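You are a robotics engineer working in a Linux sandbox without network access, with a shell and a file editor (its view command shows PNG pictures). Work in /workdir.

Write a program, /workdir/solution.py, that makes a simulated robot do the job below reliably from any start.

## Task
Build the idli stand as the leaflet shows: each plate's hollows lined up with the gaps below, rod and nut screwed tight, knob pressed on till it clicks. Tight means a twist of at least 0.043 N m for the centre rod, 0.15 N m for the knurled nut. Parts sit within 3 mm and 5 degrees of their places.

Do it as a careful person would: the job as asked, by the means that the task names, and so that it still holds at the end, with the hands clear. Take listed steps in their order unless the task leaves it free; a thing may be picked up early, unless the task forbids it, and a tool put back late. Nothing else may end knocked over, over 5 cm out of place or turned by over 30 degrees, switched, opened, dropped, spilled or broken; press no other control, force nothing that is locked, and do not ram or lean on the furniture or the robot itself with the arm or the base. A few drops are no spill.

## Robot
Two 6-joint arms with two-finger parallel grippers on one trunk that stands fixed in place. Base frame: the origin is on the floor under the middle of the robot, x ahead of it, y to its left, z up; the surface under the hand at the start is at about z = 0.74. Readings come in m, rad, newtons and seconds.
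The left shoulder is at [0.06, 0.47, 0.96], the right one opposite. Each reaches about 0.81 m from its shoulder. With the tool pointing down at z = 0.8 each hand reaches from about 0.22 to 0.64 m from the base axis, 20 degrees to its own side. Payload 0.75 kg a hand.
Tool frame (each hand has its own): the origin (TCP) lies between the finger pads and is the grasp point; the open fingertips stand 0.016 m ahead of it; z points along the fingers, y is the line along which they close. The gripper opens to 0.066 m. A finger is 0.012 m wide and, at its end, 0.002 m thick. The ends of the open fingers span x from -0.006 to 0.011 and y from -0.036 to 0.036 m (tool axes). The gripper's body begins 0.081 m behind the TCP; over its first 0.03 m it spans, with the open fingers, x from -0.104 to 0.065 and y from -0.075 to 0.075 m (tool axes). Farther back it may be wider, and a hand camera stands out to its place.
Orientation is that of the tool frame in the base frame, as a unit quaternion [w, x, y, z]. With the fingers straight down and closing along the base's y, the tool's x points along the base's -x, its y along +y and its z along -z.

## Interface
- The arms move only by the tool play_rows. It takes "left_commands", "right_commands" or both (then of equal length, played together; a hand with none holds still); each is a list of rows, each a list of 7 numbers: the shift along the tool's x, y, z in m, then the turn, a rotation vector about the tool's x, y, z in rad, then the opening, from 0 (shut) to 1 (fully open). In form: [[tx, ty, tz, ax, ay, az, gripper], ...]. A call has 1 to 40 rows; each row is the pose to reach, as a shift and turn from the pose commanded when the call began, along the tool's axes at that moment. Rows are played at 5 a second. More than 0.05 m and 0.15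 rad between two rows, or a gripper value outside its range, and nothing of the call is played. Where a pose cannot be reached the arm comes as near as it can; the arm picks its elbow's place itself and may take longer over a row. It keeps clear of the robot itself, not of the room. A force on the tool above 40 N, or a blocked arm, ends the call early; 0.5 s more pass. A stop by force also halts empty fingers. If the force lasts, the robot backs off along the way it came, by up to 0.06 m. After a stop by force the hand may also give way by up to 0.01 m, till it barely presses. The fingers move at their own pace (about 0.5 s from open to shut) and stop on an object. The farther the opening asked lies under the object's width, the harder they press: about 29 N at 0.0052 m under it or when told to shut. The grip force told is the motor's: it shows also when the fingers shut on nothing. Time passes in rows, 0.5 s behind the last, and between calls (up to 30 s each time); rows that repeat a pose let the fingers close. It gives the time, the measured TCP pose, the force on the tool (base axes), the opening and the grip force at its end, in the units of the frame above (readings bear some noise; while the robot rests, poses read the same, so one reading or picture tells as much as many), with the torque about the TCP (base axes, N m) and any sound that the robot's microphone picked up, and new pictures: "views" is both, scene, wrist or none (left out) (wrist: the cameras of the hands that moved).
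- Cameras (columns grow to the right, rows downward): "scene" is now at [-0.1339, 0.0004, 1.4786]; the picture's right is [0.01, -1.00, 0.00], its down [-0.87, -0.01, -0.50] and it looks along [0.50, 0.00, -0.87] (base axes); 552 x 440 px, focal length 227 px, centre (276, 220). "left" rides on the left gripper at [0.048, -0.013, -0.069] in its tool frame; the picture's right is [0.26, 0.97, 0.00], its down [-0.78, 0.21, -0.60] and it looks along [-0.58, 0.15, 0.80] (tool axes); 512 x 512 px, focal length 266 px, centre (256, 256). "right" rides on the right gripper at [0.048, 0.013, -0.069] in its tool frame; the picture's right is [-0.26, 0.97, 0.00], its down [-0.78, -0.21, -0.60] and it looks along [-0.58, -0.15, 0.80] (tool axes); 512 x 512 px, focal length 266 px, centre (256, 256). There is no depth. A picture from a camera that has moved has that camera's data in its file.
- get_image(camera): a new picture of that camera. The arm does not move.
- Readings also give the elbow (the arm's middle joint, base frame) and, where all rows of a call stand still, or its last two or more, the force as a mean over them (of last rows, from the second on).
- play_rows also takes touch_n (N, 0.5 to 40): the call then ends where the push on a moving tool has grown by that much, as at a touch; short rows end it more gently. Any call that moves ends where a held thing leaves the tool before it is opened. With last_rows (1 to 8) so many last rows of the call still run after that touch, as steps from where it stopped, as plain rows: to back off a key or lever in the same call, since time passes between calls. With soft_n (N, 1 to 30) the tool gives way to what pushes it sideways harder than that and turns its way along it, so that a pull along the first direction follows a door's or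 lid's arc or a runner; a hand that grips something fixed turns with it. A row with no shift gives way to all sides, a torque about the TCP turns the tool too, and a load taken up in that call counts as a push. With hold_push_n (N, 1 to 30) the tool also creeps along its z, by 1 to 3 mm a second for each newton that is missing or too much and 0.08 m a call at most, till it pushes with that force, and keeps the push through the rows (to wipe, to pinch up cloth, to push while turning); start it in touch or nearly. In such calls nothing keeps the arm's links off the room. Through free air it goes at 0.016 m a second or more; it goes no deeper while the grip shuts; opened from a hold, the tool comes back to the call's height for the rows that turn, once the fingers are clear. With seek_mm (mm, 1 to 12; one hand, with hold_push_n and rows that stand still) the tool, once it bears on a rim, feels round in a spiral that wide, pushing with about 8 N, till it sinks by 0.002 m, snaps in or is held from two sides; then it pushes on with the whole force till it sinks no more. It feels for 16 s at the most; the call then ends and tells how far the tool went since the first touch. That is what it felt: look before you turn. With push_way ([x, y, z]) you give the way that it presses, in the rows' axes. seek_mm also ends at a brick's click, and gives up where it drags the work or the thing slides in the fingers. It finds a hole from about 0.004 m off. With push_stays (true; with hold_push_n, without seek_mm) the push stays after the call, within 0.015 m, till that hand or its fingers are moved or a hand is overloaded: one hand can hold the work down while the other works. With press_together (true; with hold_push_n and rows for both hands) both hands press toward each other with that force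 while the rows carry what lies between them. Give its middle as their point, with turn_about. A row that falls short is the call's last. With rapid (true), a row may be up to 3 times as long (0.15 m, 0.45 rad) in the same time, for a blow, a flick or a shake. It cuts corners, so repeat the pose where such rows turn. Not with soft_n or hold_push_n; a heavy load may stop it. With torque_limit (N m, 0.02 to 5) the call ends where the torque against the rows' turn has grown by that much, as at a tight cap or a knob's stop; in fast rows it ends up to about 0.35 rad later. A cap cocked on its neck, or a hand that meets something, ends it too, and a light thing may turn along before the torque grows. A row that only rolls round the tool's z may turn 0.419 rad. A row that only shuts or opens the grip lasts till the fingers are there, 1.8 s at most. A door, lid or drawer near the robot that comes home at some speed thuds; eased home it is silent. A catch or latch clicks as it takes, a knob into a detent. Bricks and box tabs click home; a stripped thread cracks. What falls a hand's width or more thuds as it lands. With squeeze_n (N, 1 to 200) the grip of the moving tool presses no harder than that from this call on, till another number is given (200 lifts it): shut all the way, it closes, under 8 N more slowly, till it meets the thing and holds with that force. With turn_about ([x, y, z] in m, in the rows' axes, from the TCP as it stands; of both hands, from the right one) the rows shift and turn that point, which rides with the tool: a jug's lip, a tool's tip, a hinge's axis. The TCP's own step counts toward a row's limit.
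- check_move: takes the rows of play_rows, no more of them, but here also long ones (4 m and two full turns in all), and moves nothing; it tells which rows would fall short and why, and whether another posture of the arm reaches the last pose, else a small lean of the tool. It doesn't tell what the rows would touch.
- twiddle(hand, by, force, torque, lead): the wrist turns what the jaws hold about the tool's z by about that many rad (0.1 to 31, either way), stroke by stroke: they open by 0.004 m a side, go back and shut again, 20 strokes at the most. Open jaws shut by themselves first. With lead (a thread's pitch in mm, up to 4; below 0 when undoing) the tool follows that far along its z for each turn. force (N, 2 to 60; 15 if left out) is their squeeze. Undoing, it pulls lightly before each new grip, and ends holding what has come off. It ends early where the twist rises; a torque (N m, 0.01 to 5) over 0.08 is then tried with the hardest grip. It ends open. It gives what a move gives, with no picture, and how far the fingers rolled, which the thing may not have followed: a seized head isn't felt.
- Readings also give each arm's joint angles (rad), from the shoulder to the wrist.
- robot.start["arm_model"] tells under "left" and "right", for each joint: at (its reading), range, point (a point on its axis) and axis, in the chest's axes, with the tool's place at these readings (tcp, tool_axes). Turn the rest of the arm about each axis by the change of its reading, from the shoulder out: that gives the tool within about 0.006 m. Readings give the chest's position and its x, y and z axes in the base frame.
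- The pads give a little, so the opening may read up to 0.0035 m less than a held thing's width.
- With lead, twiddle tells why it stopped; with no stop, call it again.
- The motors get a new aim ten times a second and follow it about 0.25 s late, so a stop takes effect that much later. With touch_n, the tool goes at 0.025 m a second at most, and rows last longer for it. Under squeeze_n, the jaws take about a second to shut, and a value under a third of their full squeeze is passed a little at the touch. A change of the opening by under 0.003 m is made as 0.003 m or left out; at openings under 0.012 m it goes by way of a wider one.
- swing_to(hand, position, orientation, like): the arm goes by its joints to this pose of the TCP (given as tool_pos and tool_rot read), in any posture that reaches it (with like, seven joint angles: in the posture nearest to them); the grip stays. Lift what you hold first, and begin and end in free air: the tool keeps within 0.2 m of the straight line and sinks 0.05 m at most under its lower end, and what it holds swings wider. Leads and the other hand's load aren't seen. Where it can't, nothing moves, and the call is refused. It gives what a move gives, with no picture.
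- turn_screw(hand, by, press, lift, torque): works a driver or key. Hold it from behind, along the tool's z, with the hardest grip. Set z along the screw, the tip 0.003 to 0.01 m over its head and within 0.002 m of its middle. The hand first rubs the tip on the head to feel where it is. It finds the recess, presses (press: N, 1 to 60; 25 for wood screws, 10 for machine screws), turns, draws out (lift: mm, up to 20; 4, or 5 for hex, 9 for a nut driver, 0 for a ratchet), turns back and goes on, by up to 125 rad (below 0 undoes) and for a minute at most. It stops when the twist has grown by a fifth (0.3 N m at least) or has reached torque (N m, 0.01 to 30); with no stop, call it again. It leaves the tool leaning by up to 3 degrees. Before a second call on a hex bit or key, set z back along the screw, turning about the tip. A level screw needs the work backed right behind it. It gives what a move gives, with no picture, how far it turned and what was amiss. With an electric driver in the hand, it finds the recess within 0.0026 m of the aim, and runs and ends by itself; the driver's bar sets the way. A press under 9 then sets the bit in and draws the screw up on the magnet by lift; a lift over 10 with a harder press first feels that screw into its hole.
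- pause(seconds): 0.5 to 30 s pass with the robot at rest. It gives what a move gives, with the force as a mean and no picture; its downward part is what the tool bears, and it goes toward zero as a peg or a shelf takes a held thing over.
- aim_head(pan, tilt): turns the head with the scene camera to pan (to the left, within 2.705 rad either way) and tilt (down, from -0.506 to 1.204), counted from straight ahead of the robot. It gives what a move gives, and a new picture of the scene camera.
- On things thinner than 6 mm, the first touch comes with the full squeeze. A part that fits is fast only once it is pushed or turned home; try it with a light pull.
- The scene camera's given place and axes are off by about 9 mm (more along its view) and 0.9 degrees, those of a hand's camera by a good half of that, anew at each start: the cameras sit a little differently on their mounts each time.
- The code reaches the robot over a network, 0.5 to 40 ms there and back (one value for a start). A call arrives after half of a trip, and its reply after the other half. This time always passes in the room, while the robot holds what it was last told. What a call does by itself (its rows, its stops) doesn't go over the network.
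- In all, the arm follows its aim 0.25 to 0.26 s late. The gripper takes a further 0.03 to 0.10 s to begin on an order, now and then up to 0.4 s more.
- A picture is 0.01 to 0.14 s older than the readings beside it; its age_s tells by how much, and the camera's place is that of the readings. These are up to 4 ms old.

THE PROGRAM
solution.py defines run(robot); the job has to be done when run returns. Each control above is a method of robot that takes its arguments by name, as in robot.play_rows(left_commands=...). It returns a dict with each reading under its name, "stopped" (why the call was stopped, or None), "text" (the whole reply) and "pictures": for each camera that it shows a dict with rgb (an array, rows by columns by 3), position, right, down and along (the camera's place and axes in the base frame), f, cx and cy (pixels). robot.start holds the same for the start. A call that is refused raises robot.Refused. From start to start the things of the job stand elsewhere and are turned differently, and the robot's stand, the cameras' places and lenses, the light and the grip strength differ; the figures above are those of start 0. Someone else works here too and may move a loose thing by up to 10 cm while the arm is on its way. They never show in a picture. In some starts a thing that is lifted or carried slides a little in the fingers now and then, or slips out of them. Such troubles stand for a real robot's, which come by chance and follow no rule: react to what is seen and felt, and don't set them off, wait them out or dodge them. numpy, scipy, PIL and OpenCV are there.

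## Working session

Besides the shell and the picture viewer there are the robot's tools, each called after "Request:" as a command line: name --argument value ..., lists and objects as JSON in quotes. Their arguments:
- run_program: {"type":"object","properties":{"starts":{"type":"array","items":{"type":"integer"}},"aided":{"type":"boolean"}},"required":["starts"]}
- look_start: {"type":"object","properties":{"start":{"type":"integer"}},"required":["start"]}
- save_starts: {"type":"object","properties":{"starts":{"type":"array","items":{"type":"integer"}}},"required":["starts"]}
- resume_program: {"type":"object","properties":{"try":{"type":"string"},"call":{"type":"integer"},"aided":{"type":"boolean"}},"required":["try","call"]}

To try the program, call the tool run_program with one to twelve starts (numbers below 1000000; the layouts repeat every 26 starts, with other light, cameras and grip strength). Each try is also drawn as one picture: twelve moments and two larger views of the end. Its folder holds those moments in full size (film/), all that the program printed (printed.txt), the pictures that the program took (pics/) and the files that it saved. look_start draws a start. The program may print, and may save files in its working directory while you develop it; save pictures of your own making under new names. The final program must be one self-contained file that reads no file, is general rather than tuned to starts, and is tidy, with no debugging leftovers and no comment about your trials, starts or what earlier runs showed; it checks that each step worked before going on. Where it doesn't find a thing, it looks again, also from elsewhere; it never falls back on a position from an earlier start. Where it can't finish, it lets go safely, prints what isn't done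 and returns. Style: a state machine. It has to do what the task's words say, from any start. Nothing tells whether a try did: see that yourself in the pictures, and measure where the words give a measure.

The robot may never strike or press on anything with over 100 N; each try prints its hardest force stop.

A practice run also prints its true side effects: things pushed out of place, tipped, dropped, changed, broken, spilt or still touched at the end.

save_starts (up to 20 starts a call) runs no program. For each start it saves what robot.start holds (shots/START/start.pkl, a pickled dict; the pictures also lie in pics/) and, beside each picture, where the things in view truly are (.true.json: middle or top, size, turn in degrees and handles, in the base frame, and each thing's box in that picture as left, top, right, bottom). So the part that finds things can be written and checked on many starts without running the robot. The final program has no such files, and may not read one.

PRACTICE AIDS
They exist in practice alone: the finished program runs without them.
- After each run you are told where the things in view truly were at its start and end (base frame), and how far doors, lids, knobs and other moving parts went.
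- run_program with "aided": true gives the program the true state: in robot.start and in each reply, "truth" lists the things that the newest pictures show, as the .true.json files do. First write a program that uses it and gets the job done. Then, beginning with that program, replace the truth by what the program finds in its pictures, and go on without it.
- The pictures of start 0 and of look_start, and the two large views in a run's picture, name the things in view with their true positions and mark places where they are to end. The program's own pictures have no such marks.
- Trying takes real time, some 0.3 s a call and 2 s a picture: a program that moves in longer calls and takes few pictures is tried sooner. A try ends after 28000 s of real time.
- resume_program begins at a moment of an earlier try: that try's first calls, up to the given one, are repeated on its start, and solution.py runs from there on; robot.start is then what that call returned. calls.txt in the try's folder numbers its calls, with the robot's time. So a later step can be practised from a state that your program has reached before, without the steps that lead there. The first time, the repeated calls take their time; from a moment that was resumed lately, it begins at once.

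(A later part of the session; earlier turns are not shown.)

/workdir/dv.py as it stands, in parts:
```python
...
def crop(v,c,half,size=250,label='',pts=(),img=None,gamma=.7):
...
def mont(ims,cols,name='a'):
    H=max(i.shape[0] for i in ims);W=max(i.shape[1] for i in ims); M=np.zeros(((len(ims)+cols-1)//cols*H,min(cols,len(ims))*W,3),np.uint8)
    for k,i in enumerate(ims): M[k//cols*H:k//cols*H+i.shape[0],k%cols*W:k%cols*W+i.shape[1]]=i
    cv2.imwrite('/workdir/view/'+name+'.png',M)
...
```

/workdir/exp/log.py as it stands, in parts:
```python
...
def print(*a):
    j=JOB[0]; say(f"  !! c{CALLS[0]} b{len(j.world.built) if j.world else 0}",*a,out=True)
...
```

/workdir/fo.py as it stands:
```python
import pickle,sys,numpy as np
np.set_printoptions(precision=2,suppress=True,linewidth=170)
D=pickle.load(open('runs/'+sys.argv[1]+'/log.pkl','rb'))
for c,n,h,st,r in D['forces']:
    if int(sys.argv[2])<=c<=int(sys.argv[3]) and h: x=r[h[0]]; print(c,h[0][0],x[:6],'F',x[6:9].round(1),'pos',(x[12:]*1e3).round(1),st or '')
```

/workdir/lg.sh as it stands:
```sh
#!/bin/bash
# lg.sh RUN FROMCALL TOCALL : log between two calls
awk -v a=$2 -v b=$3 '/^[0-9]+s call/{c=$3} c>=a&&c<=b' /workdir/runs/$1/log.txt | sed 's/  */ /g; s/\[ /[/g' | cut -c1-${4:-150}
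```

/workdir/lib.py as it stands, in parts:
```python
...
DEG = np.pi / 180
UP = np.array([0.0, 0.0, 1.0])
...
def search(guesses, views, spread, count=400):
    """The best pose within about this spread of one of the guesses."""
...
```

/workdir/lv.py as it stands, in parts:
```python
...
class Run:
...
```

```bash
cd /workdir && export OMP_NUM_THREADS=1 && ./lg.sh 049_start1 0 700 150 | head -30; python3 fo.py 049_start1 121 140; cat > t8.py <<'E'
from lv import *
R=Run('049_start1'); ims=[]
for n in (1,2): v=R[n]; ims.append(crop(v,v.tool[0],.035,400,str(n),[[v.tool[0],v.tool[0]-.016*UP]]))
R=Run('046_start1'); v=R[31]; print(v.arm.offsets/DEG, v.q)
mont(ims,4)
E
python3 t8.py
```

```text
243s call 121 SCREW built 2
 pic 0 l
 stand foot [434.8 88.5 773.9] y80 m0.30 ERR [-1.9 0.8] dy0 tt0 z[0.752, 0.78] mis0.0
 settle [1.8 -0.2 2.4] 0.9deg
 pic 1 l
 T d foot [439 101 766] 170.0 0 [0.752, 0.78]
 T re rod [437 88 872] -92.0 0 [0.78, 0.965]
[432.7 88.8 947. ] [0.8 0.7 0.9 -0.1 1.5 2.8]
 grip 0 z947.7 F[-3.5 3.9 -0.7] Tz-0.01 gap6.8 fg32.9
 pic 2 l
 T d foot [438 101 767] 170.0 0 [0.753, 0.782]
 T re rod [435 89 873] -92.0 0 [0.781, 0.966]
 roll 5.40 -> 2.59 [433.2 89.3 945.3] F[5. -5.7 12.3] Tz0.04 gap7.0 fg32.9
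 grip 18 z949.1 F[-6.2 6.8 -3.3] Tz0.00 gap18.0 fg0.0
 pic 3 l
 T d foot [440 100 766] 170.0 0 [0.752, 0.78]
 T re rod [437 87 871] -38.0 0 [0.779, 0.964]
 settle [-0.1 -0.2 -0. ] 0.2deg
 pic 4 l
 T d foot [440 100 766] 170.0 0 [0.752, 0.78]
 T re rod [437 87 871] -38.0 0 [0.779, 0.964]
[434.9 88.8 948. ] [0.8 0.7 0.9 -0.1 1.5 2.8]
 grip 0 z948.3 F[6.3 -6.9 -0.1] Tz-0.02 gap7.0 fg32.8
 pic 5 l
 T d foot [439 101 766] 170.0 0 [0.752, 0.781]
 T re rod [437 88 871] -38.0 0 [0.779, 0.964]
 roll 5.40 -> 2.59 [433.9 89.4 946.9] F[-9.4 9.9 0.9] Tz0.03 gap7.0 fg32.7
 grip 18 z947.4 F[-2.3 2.6 -2.9] Tz0.00 gap18.0 fg0.1
 pic 6 l
 T d foot [438 101 766] 170.0 0 [0.752, 0.78]
123 l [ 0.85  0.95  0.52 -0.09  1.79 -0.12] F [-11.   13.2  -1.3] pos [439.4  67.4 915.6] 
124 l [ 0.85  0.95  0.52 -0.09  1.79 -0.12] F [-11.   13.   -1.5] pos [439.4  67.3 915.6] 
125 l [ 0.82  0.69  0.79 -0.05  1.65  2.81] F [ 14.7 -15.2   3.9] pos [436.1  83.5 980.8] 
126 l [ 0.82  0.69  0.89 -0.06  1.54  2.81] F [ 11.7 -11.4   2.2] pos [437.   81.4 952. ] 
127 l [ 0.82  0.69  0.92 -0.06  1.52  2.81] F [-3.9  2.8 -0.4] pos [435.4  83.3 942.4] 
128 l [ 0.82  0.69  0.92 -0.06  1.52  2.81] F [-0.4 -1.1 -4.7] pos [436.3  83.5 944.7] 
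129 l [ 0.82  0.68  0.92 -0.06  1.51  2.81] F [ 0.   1.5 -3.9] pos [437.3  82.8 950.8] 
130 l [ 0.82  0.68  0.92 -0.06  1.51  2.81] F [ 2.5 -3.   3.7] pos [436.9  83.3 950.1] 
131 l [ 0.82  0.69  0.91 -0.06  1.52  2.81] F [-10.3  10.8  -3.1] pos [436.9  83.6 943.7] 
132 l [ 0.82  0.69  0.9  -0.06  1.53  2.8 ] F [-4.4  2.8 -4.4] pos [437.5  82.  948.4] 
133 l [ 0.82  0.69  0.91 -0.06  1.53  2.8 ] F [-1.1  1.9 -1.1] pos [435.2  82.9 943.9] 
134 l [ 0.82  0.69  0.91 -0.06  1.53  2.8 ] F [-2.4  1.8 -4.2] pos [434.8  83.3 944.2] 
135 l [ 0.82  0.69  0.91 -0.06  1.53  2.8 ] F [ 0.9  0.3 -3.7] pos [434.5  83.4 944.6] 
136 l [ 0.82  0.69  0.91 -0.06  1.54  2.81] F [-3.9  5.   0.1] pos [435.   84.5 945.3] 
137 l [ 0.82  0.69  0.91 -0.06  1.54  2.81] F [-4.7  4.2  0.1] pos [435.1  84.4 945.5] 
138 l [ 0.82  0.69  0.9  -0.06  1.54  2.81] F [-8.1  8.7  3.9] pos [435.8  85.3 944. ] 
139 l [ 0.82  0.7   0.9  -0.06  1.54 -2.59] F [ 5.  -5.7 12.3] pos [435.1  83.9 942.8] 
140 l [ 0.82  0.7   0.9  -0.06  1.54 -2.59] F [-0.9  0.9 -0.5] pos [435.9  83.  943.2] 
[-1.2  -0.65  0.17  2.61  1.33 -5.78] [ 0.85  0.96  0.5  -0.09  1.8  -0.12]
```

View /workdir/view/a.png

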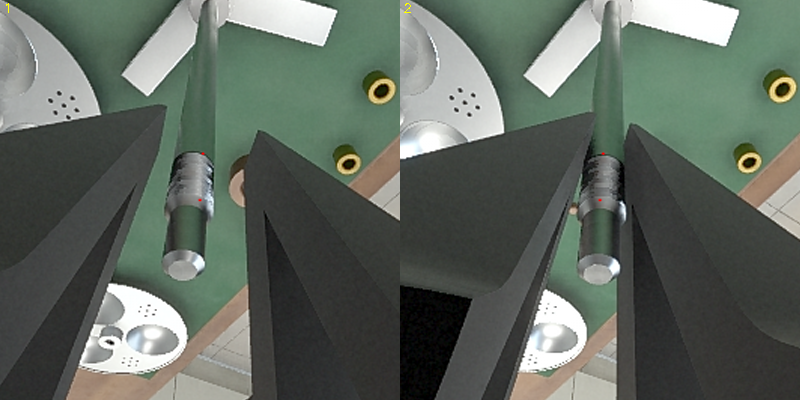

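```bash
cd /workdir && python3 - <<'E'
import glob,re,numpy as np
for f in sorted(glob.glob('runs/046*/log.txt')):
    L=open(f).read().splitlines(); M=[]; th=[]; st=None; stir=0; al=0
    for i,l in enumerate(L):
        if 'settle' in l and i+1<len(L) and 'grip 0' in L[i+1]: M.append([float(x) for x in re.search(r'\[(.*?)\]',l).group(1).split()])
        m=re.match(r'\d+s call \d+ (\w+) built (\d+)',l)
        if m:
            st=m.group(1); al+=st=='ALIGN'
            if st=='THREAD': th.append([int(m.group(2)),0,0])
        elif st=='THREAD':
            th[-1][1]+= 'hold [' in l; th[-1][2]+= ' False ' in l
    M=np.abs(M); print(f[9:-8],'xy>1.5:',(np.hypot(M[:,0],M[:,1])>1.5).sum(),'z>2:',(M[:,2]>2).sum(),'of',len(M),'align',al,'| thread',[(b,h,s) for b,h,s in th if h>1 or s>1])
E
./lg.sh 046_start3 1043 1110 190 | grep -v "found [wnk]\|pic 1[89]\|pic 2[0-9][0-9] .$" ; ./lg.sh 046_start3 815 855 190 | grep "hold\|saw\|grip"
```

```text
start1 xy>1.5: 1 z>2: 2 of 34 align 0 | thread [(4, 1, 2), (7, 1, 2), (8, 1, 2), (13, 4, 13), (14, 1, 2)]
start10 xy>1.5: 0 z>2: 0 of 38 align 0 | thread [(3, 1, 2), (13, 1, 2)]
start13 xy>1.5: 0 z>2: 0 of 34 align 2 | thread [(6, 1, 2), (12, 1, 2)]
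start14 xy>1.5: 0 z>2: 1 of 34 align 0 | thread []
start15 xy>1.5: 1 z>2: 0 of 36 align 0 | thread [(8, 1, 2), (13, 1, 2)]
start17 xy>1.5: 0 z>2: 0 of 35 align 0 | thread []
start19 xy>1.5: 0 z>2: 0 of 35 align 0 | thread [(12, 1, 2), (14, 1, 2)]
start20 xy>1.5: 1 z>2: 0 of 35 align 0 | thread [(10, 1, 3), (14, 1, 2)]
start21 xy>1.5: 0 z>2: 0 of 23 align 0 | thread []
start25 xy>1.5: 2 z>2: 0 of 34 align 0 | thread []
start3 xy>1.5: 2 z>2: 1 of 25 align 10 | thread [(10, 1, 2)]
start5 xy>1.5: 0 z>2: 0 of 34 align 0 | thread [(13, 1, 2)]
2061s call 1043 CHOOSE built 11
 plan right sleeve [675.4 -114.5 747.4] y0 m0.00 pitch 0.78 cost 3.4 aside sleeve [519.1 -386.7 759.4] y-100 m0.00
2061s call 1043 PICK built 11
 saw sleeve [678.2 -112.3 748.5] y-42 t38@-12 m0.29 ERR [2.2 0.7] tt90 z[0.74, 0.755]
 saw sleeve [677. -112.9 749.6] y-41 t35@-2 m0.31 ERR [1. 0.1] tt90 z[0.74, 0.755]
2080s call 1049 CHOOSE built 11
 plan right sleeve [677. -112.9 749.6] y-41 t35@-2 m0.31 pitch 1.43 cost 7.0 
2080s call 1049 PICK built 11
 travel miss [-4.4 2.4 3.4]
 stand plate [429.3 147.4 909.4] y57 m0.23 ERR [0.3 -0.6] dy0 tt0 z[0.891, 0.915] mis-1.5
 saw sleeve [677.8 -112.6 748.6] y8 t38@-14 m0.25 ERR [1.8 0.4] tt90 z[0.74, 0.755]
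 saw sleeve [677.3 -112.7 749.2] y0 t35@-2 m0.38 ERR [1.3 0.3] tt90 z[0.74, 0.755]
 !! c1057 b11 PICK: the sleeve is not where it was
2098s call 1057 RECOVER built 11
2101s call 1059 SURVEY built 11
 found sleeve [675.4 -114.5 747.4] y0 m0.00
2186s call 1096 CHOOSE built 11
 plan right sleeve [675.4 -114.5 747.4] y0 m0.00 pitch 0.78 cost 3.4 aside sleeve [519.1 -386.7 759.4] y-100 m0.00
2186s call 1096 PICK built 11
 saw sleeve [676.8 -112.7 748.9] y-3 t48@3 m0.26 ERR [0.8 0.3] tt90 z[0.74, 0.755]
 saw sleeve [678.4 -112.6 748.6] y1 t146@178 m0.29 ERR [2.4 0.4] tt90 z[0.74, 0.755]
2210s call 1102 CHOOSE built 11
 plan right sleeve [678.4 -112.6 748.6] y1 t146@178 m0.29 pitch 1.45 cost 8.2 
2210s call 1102 PICK built 11
 stand plate [429.2 147.5 909.3] y57 m0.29 ERR [0.2 -0.5] dy0 tt0 z[0.891, 0.915] mis-1.5
 saw sleeve [678.4 -112.1 747.2] y-2 t129@-179 m0.26 ERR [2.4 0.9] tt90 z[0.74, 0.755]
 saw sleeve [674.8 -112.5 751.2] y-167 t93@91 m0.45 ERR [-1.2 0.5] tt90 z[0.74, 0.755]
2225s call 1108 CHOOSE built 11
 !! c1108 b11 CHOOSE: there is no way to bring the sleeve
2225s call 1108 RECOVER built 11
2229s call 1110 SURVEY built 11
 found sleeve [675.4 -114.5 747.4] y0 m0.00
 saw plate [400.8 -546.7 766.9] y1 t10@-108 m0.52 ERR [-0.2 -1.7] dy-1 tt11 z[0.732, 0.79]
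 saw plate [400.9 -546.6 767.2] y1 t10@-108 m0.42 ERR [-0.1 -1.6] dy-1 tt11 z[0.732, 0.79]
 grip 0 z779.5 F[-6.3 3.7 3.9] Tz0.05 gap21.1 fg27.2
 hold [6.5 0. 13.4] by [0. 0. 0.] [0. 0. 0.] m0.00 ERR [-1.1 -2. ] dy13 tt1 z[0.964, 0.991]
 grip 36 z924.6 F[0.8 1.3 -1.8] Tz0.06 gap36.5 fg0.1
```

```bash
cd /workdir && wc -l src/*.py && ls runs | tail -20
```

```text
   19 src/00_head.py
  125 src/10_kin.py
   59 src/15_view.py
  246 src/20_arm.py
  140 src/30_calib.py
  185 src/35_parts.py
  132 src/37_fit.py
  119 src/38_find.py
   89 src/40_route.py
  290 src/45_plan.py
  176 src/50_hands.py
  501 src/60_job.py
 2081 total
045_start20
045_start3
045_start7
045_start8
045_start9
046_start1
046_start10
046_start13
046_start14
046_start15
046_start17
046_start19
046_start20
046_start21
046_start25
046_start3
046_start5
047_start21
048_start1
049_start1
```

```bash
cd /workdir && cat src/00_head.py src/20_arm.py
```

```text
"""Builds the idli stand of the leaflet with two soft-jointed arms."""
import contextlib
import copy
import itertools
from dataclasses import dataclass
from enum import Enum, auto

import cv2
import numpy as np
from scipy import ndimage
from scipy.optimize import least_squares
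from scipy.spatial.transform import Rotation

MM = 1e-3
DEG = np.pi / 180
UP = np.array([0.0, 0.0, 1.0])
SIDES = ("left", "right")


# -------------------------------------------------------------------- arms

FULL_OPENING = 0.066
JOINT_STIFFNESS = np.array([43, 265, 227, 10.4, 37, 10.4])     # N m per rad
PLATFORM_FRONT, PLATFORM_TOP = 0.192, 0.840  # of the robot's own base, with the margin that it keeps
GRIP = np.array([0.0035, 0.0, 0.011])        # the spot between the fingertips that holds things
FINGER_BODY = ((0.003, 0.002, 0.011, 0.005), (0.001, 0.004, -0.002, 0.009),
               (-0.003, 0.009, -0.022, 0.017), (-0.006, 0.016, -0.05, 0.027))
HAND_BODY = np.array([[x, y, -0.098, 0.022] for x in (-0.02, 0.007) for y in (-0.058, -0.029, 0, 0.029, 0.058)]
                     + [[-0.088, y, -0.113, 0.023] for y in (-0.008, 0.008)]
                     + [[-0.062, 0, -0.134, 0.025], [0, 0, -0.125, 0.042], [0, 0, -0.16, 0.042], [0, 0, -HAND, 0.045]])


class Trouble(Exception):
    """A step did not go as planned."""


class Arm:
    """One arm, moved in true poses: it makes up for joint offsets, sag and friction."""

    def __init__(self, robot, side):
        self.robot, self.side = robot, side
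        self.offsets = np.zeros(6)           # true joint angles less the readings
        self.base_error = np.zeros(6)        # the shoulder's shift and turn, base frame
        self.mount_error = np.zeros(6)       # the camera's shift and turn, tool frame
        self.opening = FULL_OPENING
        self.trim = np.zeros((2, 6))         # learnt corrections to both edges of the friction band
        self.way = np.zeros(6)               # the edge that each joint is on, from -1 to 1
        self.heard = ""                      # the sounds since this was last cleared
        self.drift = 0                       # calls since the command was last known exactly
        self.note(robot.start)
        self.aim = self.q.copy()
        self.command = forward(side, self.q)
        camera = robot.start["pictures"][side]
        pos, rot = self.command
        self.mount = rot.T @ (camera["position"] - pos), camera_axes(camera) @ rot
        self.body = np.vstack([[0.051, self.mount[0][1], -0.082, 0.02], HAND_BODY])
        self.gains = np.ones(3)              # these undo the camera's colour cast

    def note(self, reply):
        """Take in the readings of a reply."""
        side = self.side
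        self.reply = reply
        q = np.delete(np.array(reply[side + "_joint angles"]), 2)
        pos, rot = forward(side, q)
        w, x, y, z = reply[side + "_tool_rot"]
        turn = vector_of(Rotation.from_quat([x, y, z, w]).as_matrix() @ rot.T)
        weight = np.r_[[1 / 0.1e-3] * 3, [1 / 0.8e-3] * 3, [1 / 0.8e-3] * 6]
        rows = np.vstack([jacobian(side, q), np.eye(6)]) * weight[:, None]
        miss = np.r_[reply[side + "_tool_pos"] - pos, turn, np.zeros(6)] * weight
        self.q = q + np.linalg.lstsq(rows, miss, rcond=None)[0]
        self.pos, self.rot = self.pose_at(self.q)
        self.gap = reply[side + "_finger_gap"]
        shoulder = jacobian(side, self.q)[:, 1]
        force = reply.get(side + "_mean force", reply[side + "_wrist_force"])
        self.push = shoulder @ np.r_[force, reply[side + "_ft_torque"]] / shoulder[2]
        self.heard += str(reply.get("heard", ""))
        return reply

    def links_at(self, q):
        """At these readings: the true places of the elbow, the wrist and the tool, and the tool's rotation."""
        pos, rot, points, _ = chain(self.side, q + self.offsets)
        tilt, shoulder = rot_of(self.base_error[3:]), SHOULDER[self.side]
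        return (np.array([points[2], points[4], pos]) - shoulder) @ tilt.T + shoulder + self.base_error[:3], tilt @ rot

    def pose_at(self, q):
        places, rot = self.links_at(q)
        return places[2], rot

    def joints_for(self, pos, rot):
        """The readings at which the tool truly has this pose; None if out of reach."""
        tilt, shoulder = rot_of(self.base_error[3:]), SHOULDER[self.side]
        q = inverse(self.side, (pos - shoulder - self.base_error[:3]) @ tilt + shoulder, tilt.T @ rot)
        if q is None:
            return None
        q = q - self.offsets
        return q if np.all(q > JOINT_MIN) and np.all(q < JOINT_MAX) and self.platform_room(q, pos) > 0 else None

    def platform_room(self, q, pos):
        """How far the hand, with the tool at about pos and as the robot reckons it, keeps off the robot's base."""
        if pos[0] > PLATFORM_FRONT + 0.27 or pos[2] > PLATFORM_TOP + 0.12:
            return 1.0
        pos, rot = forward(self.side, q)
        beyond = np.maximum(pos + self.body[:, :3] @ rot.T - [PLATFORM_FRONT, np.inf, PLATFORM_TOP], 0)
        return float((np.linalg.norm(beyond, axis=1) - self.body[:, 3]).min())

    def point(self, local):
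        """Where a point that rides with the tool is now."""
        return self.pos + self.rot @ local

    def sync(self):
        """Make the command a known one again, where the arm stands."""
        sag, _ = joint_slack(self.side, self.q)
        q = self.q - sag
        pos, rot = forward(self.side, q)
        x, y, z, w = Rotation.from_matrix(rot).as_quat()
        with contextlib.suppress(self.robot.Refused):
            self.note(self.robot.swing_to(hand=self.side, position=pos.tolist(), orientation=[w, x, y, z],
                                          like=np.insert(q, 2, 0).tolist()))
            self.command, self.drift = (pos, rot), 0
        self.aim, self.way[:], self.trim[:] = self.q.copy(), 0, 0

    def send(self, poses, **options):
        """Play commanded poses as rows, split where they are too long."""
        steps = [self.command]
        for pos, rot in poses:
            p0, r0 = steps[-1]
            shift, turn = np.linalg.norm(pos - p0), vector_of(r0.T @ rot)
            most = 0.41 if shift + flat(turn) < 1e-6 else 0.14
            count = int(max(shift / 0.047, np.linalg.norm(turn) / most)) + 1
            steps += [(p0 + (pos - p0) * t, r0 @ rot_of(turn * t)) for t in np.arange(1, count) / count] + [(pos, rot)]
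        for first in range(1, len(steps), 40):
            pos, rot = self.command
            rows = [[*(rot.T @ (p - pos)).tolist(), *vector_of(rot.T @ r).tolist(),
                     float(np.clip(self.opening / FULL_OPENING, 0, 1))] for p, r in steps[first:first + 40]]
            reply = self.note(self.robot.play_rows(**{self.side + "_commands": rows}, **options))
            self.command, self.drift = steps[first:first + 40][-1], self.drift + 1
            if reply["stopped"]:
                self.command = forward(self.side, self.q)
                self.sync()
                if "torque grew" in reply["text"]:
                    break
                raise Trouble("the %s arm was stopped: %s" % (self.side, reply["stopped"]))
        return reply

    def command_for(self, q, force=0.0):
        """The command under which the arm has these readings and presses down with this force."""
        sag, band = joint_slack(self.side, q)
        trim = (self.trim[0] * (1 - self.way) + self.trim[1] * (1 + self.way)) / 2
        lean = jacobian(self.side, q + self.offsets)[2] * -force / JOINT_STIFFNESS
        return forward(self.side, q - sag + band * self.way + trim + lean)

    def follow(self, path, hold=1, force=0.0, **options):
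        """Go through these joint readings, one a row."""
        poses = []
        for q in path:
            self.way = np.clip(self.way + (q - self.aim) / 0.6e-3, -1, 1)
            self.aim = q
            poses.append(self.command_for(q, force))
        return self.send(poses + poses[-1:] * hold, **options)

    def learn(self, gain=0.7):
        """After a move through free air: correct the band's edges by what the joints fell short."""
        if np.abs(self.aim - self.q).max() > 0.15:
            self.sync()
            raise Trouble("the %s arm fell short" % self.side)
        miss = gain * np.clip(self.aim - self.q, -0.015, 0.015)
        self.trim[0] += miss * (self.way < -0.99)
        self.trim[1] += miss * (self.way > 0.99)
        self.aim = self.q.copy()

    def joint_path(self, start, goal, step=0.028):
        """Rows of a move that is straight in the joints."""
        poses = [forward(self.side, start + (goal - start) * t) for t in np.linspace(0, 1, 9)]
        shift = max(np.linalg.norm(a[0] - b[0]) for a, b in zip(poses, poses[1:]))
        turn = max(np.linalg.norm(vector_of(a[1].T @ b[1])) for a, b in zip(poses, poses[1:]))
        count = int(8 * max(shift / step, turn / (3.4 * step), np.abs(goal - start).max() / (40 * step))) + 1
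        return [start + (goal - start) * (k + 1) / count for k in range(count)]

    def line_path(self, start, pos, rot, step=0.02):
        """Rows of a straight move of the tool; None if it leaves the reach."""
        p0, r0 = self.pose_at(start)
        turn = vector_of(r0.T @ rot)
        count = int(max(np.linalg.norm(pos - p0) / step, np.linalg.norm(turn) / (4 * step))) + 1
        path = [start]
        for t in np.arange(1, count + 1) / count:
            q = self.joints_for(p0 + (pos - p0) * t, r0 @ rot_of(turn * t))
                return None
            path.append(q)
        return path[1:]

    def line(self, pos, rot, step=0.02, hold=1, free=True, **options):
        path = self.line_path(self.aim, pos, rot, step)
        if path is None:
            raise Trouble("a straight move is out of reach")
        reply = self.follow(path, hold, **options)
        if free:
            self.learn()
        return reply

    def settle(self, pos, rot, within=(0.6 * MM, 0.6 * MM, 1.0 * MM), point=np.zeros(3), tries=8):
        """Bring the tool, and this point of it above all, onto a pose by small steps that spare reversals."""
        within, pos = np.asarray(within), pos + rot @ point
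        for _ in range(tries):
            miss = pos - self.point(point)
            if np.all(np.abs(miss) < within):
                break
            weight = np.r_[2 / within, [1 / (0.5 * DEG)] * 3]
            rows = jacobian(self.side, self.q + self.offsets, point) * weight[:, None]
            wanted = np.r_[miss, vector_of(rot @ self.rot.T)] * weight
            ease = np.full(6, 10e-3)
            band = joint_slack(self.side, self.q)[1]
            for _ in range(3):
                step = np.linalg.lstsq(np.vstack([rows, np.diag(1 / ease)]), np.r_[wanted, np.zeros(6)], rcond=None)[0]
                ease = np.where(step * self.way < 0, np.minimum(ease, 2e-5 / band), ease)
            moving = np.abs(step) > 0.5e-3
            turned = moving & (np.sign(step) != self.way)
            self.way = np.where(moving, np.sign(step), self.way)
            self.trim[(self.way > 0).astype(int), range(6)] -= 0.1 * band * self.way * turned
            self.aim = self.q + step * moving
            self.follow([self.aim])
            self.learn()
        return pos - self.point(point)

    def grip(self, opening, rows=3, **options):
        self.opening = opening
        return self.send([self.command] * rows, **options)

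    def bear_down(self, force, q):
        """Stay at these readings and press down on what the tool holds or touches."""
        sag, band = joint_slack(self.side, q)
        lean = jacobian(self.side, q + self.offsets)[:3].T @ (-force * UP) / JOINT_STIFFNESS
        lean[1] += band[1] * (force > 0)
        self.way[:], self.aim = 0, q.copy()
        return self.send([forward(self.side, q - sag + self.trim.mean(0) * [0, 1, 1, 0, 0, 0] + lean)] * 2)

    @property
    def rolled(self):
        """How far the wrist is rolled; more screws in."""
        return self.q[5] * JOINT_SIGN[self.side][5]

    def roll(self, angle, step=0.4, **options):
        pos, rot = self.command
        count = int(abs(angle) / step) + 1
        reply = self.send([(pos, rot @ rot_z(angle * (k + 1) / count)) for k in range(count)], **options)
        self.aim = np.r_[self.aim[:5], self.q[5]]
        return reply

    def camera_at(self, q):
        pos, rot = self.pose_at(q)
        place, axes = self.camera_in_tool()
        return pos + rot @ place, axes @ rot.T

    def camera_in_tool(self):
        return self.mount[0] + self.mount_error[:3], rot_of(self.mount_error[3:]) @ self.mount[1]

    def look(self):
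        """Hold still and take a picture."""
        picture = self.send([self.command], views="wrist")["pictures"][self.side]
        view = View(picture, *self.camera_at(self.q))
        view.arm, view.q = self, self.q.copy()
        view.hidden = finger_mask(view, self.gap)
        return view
```

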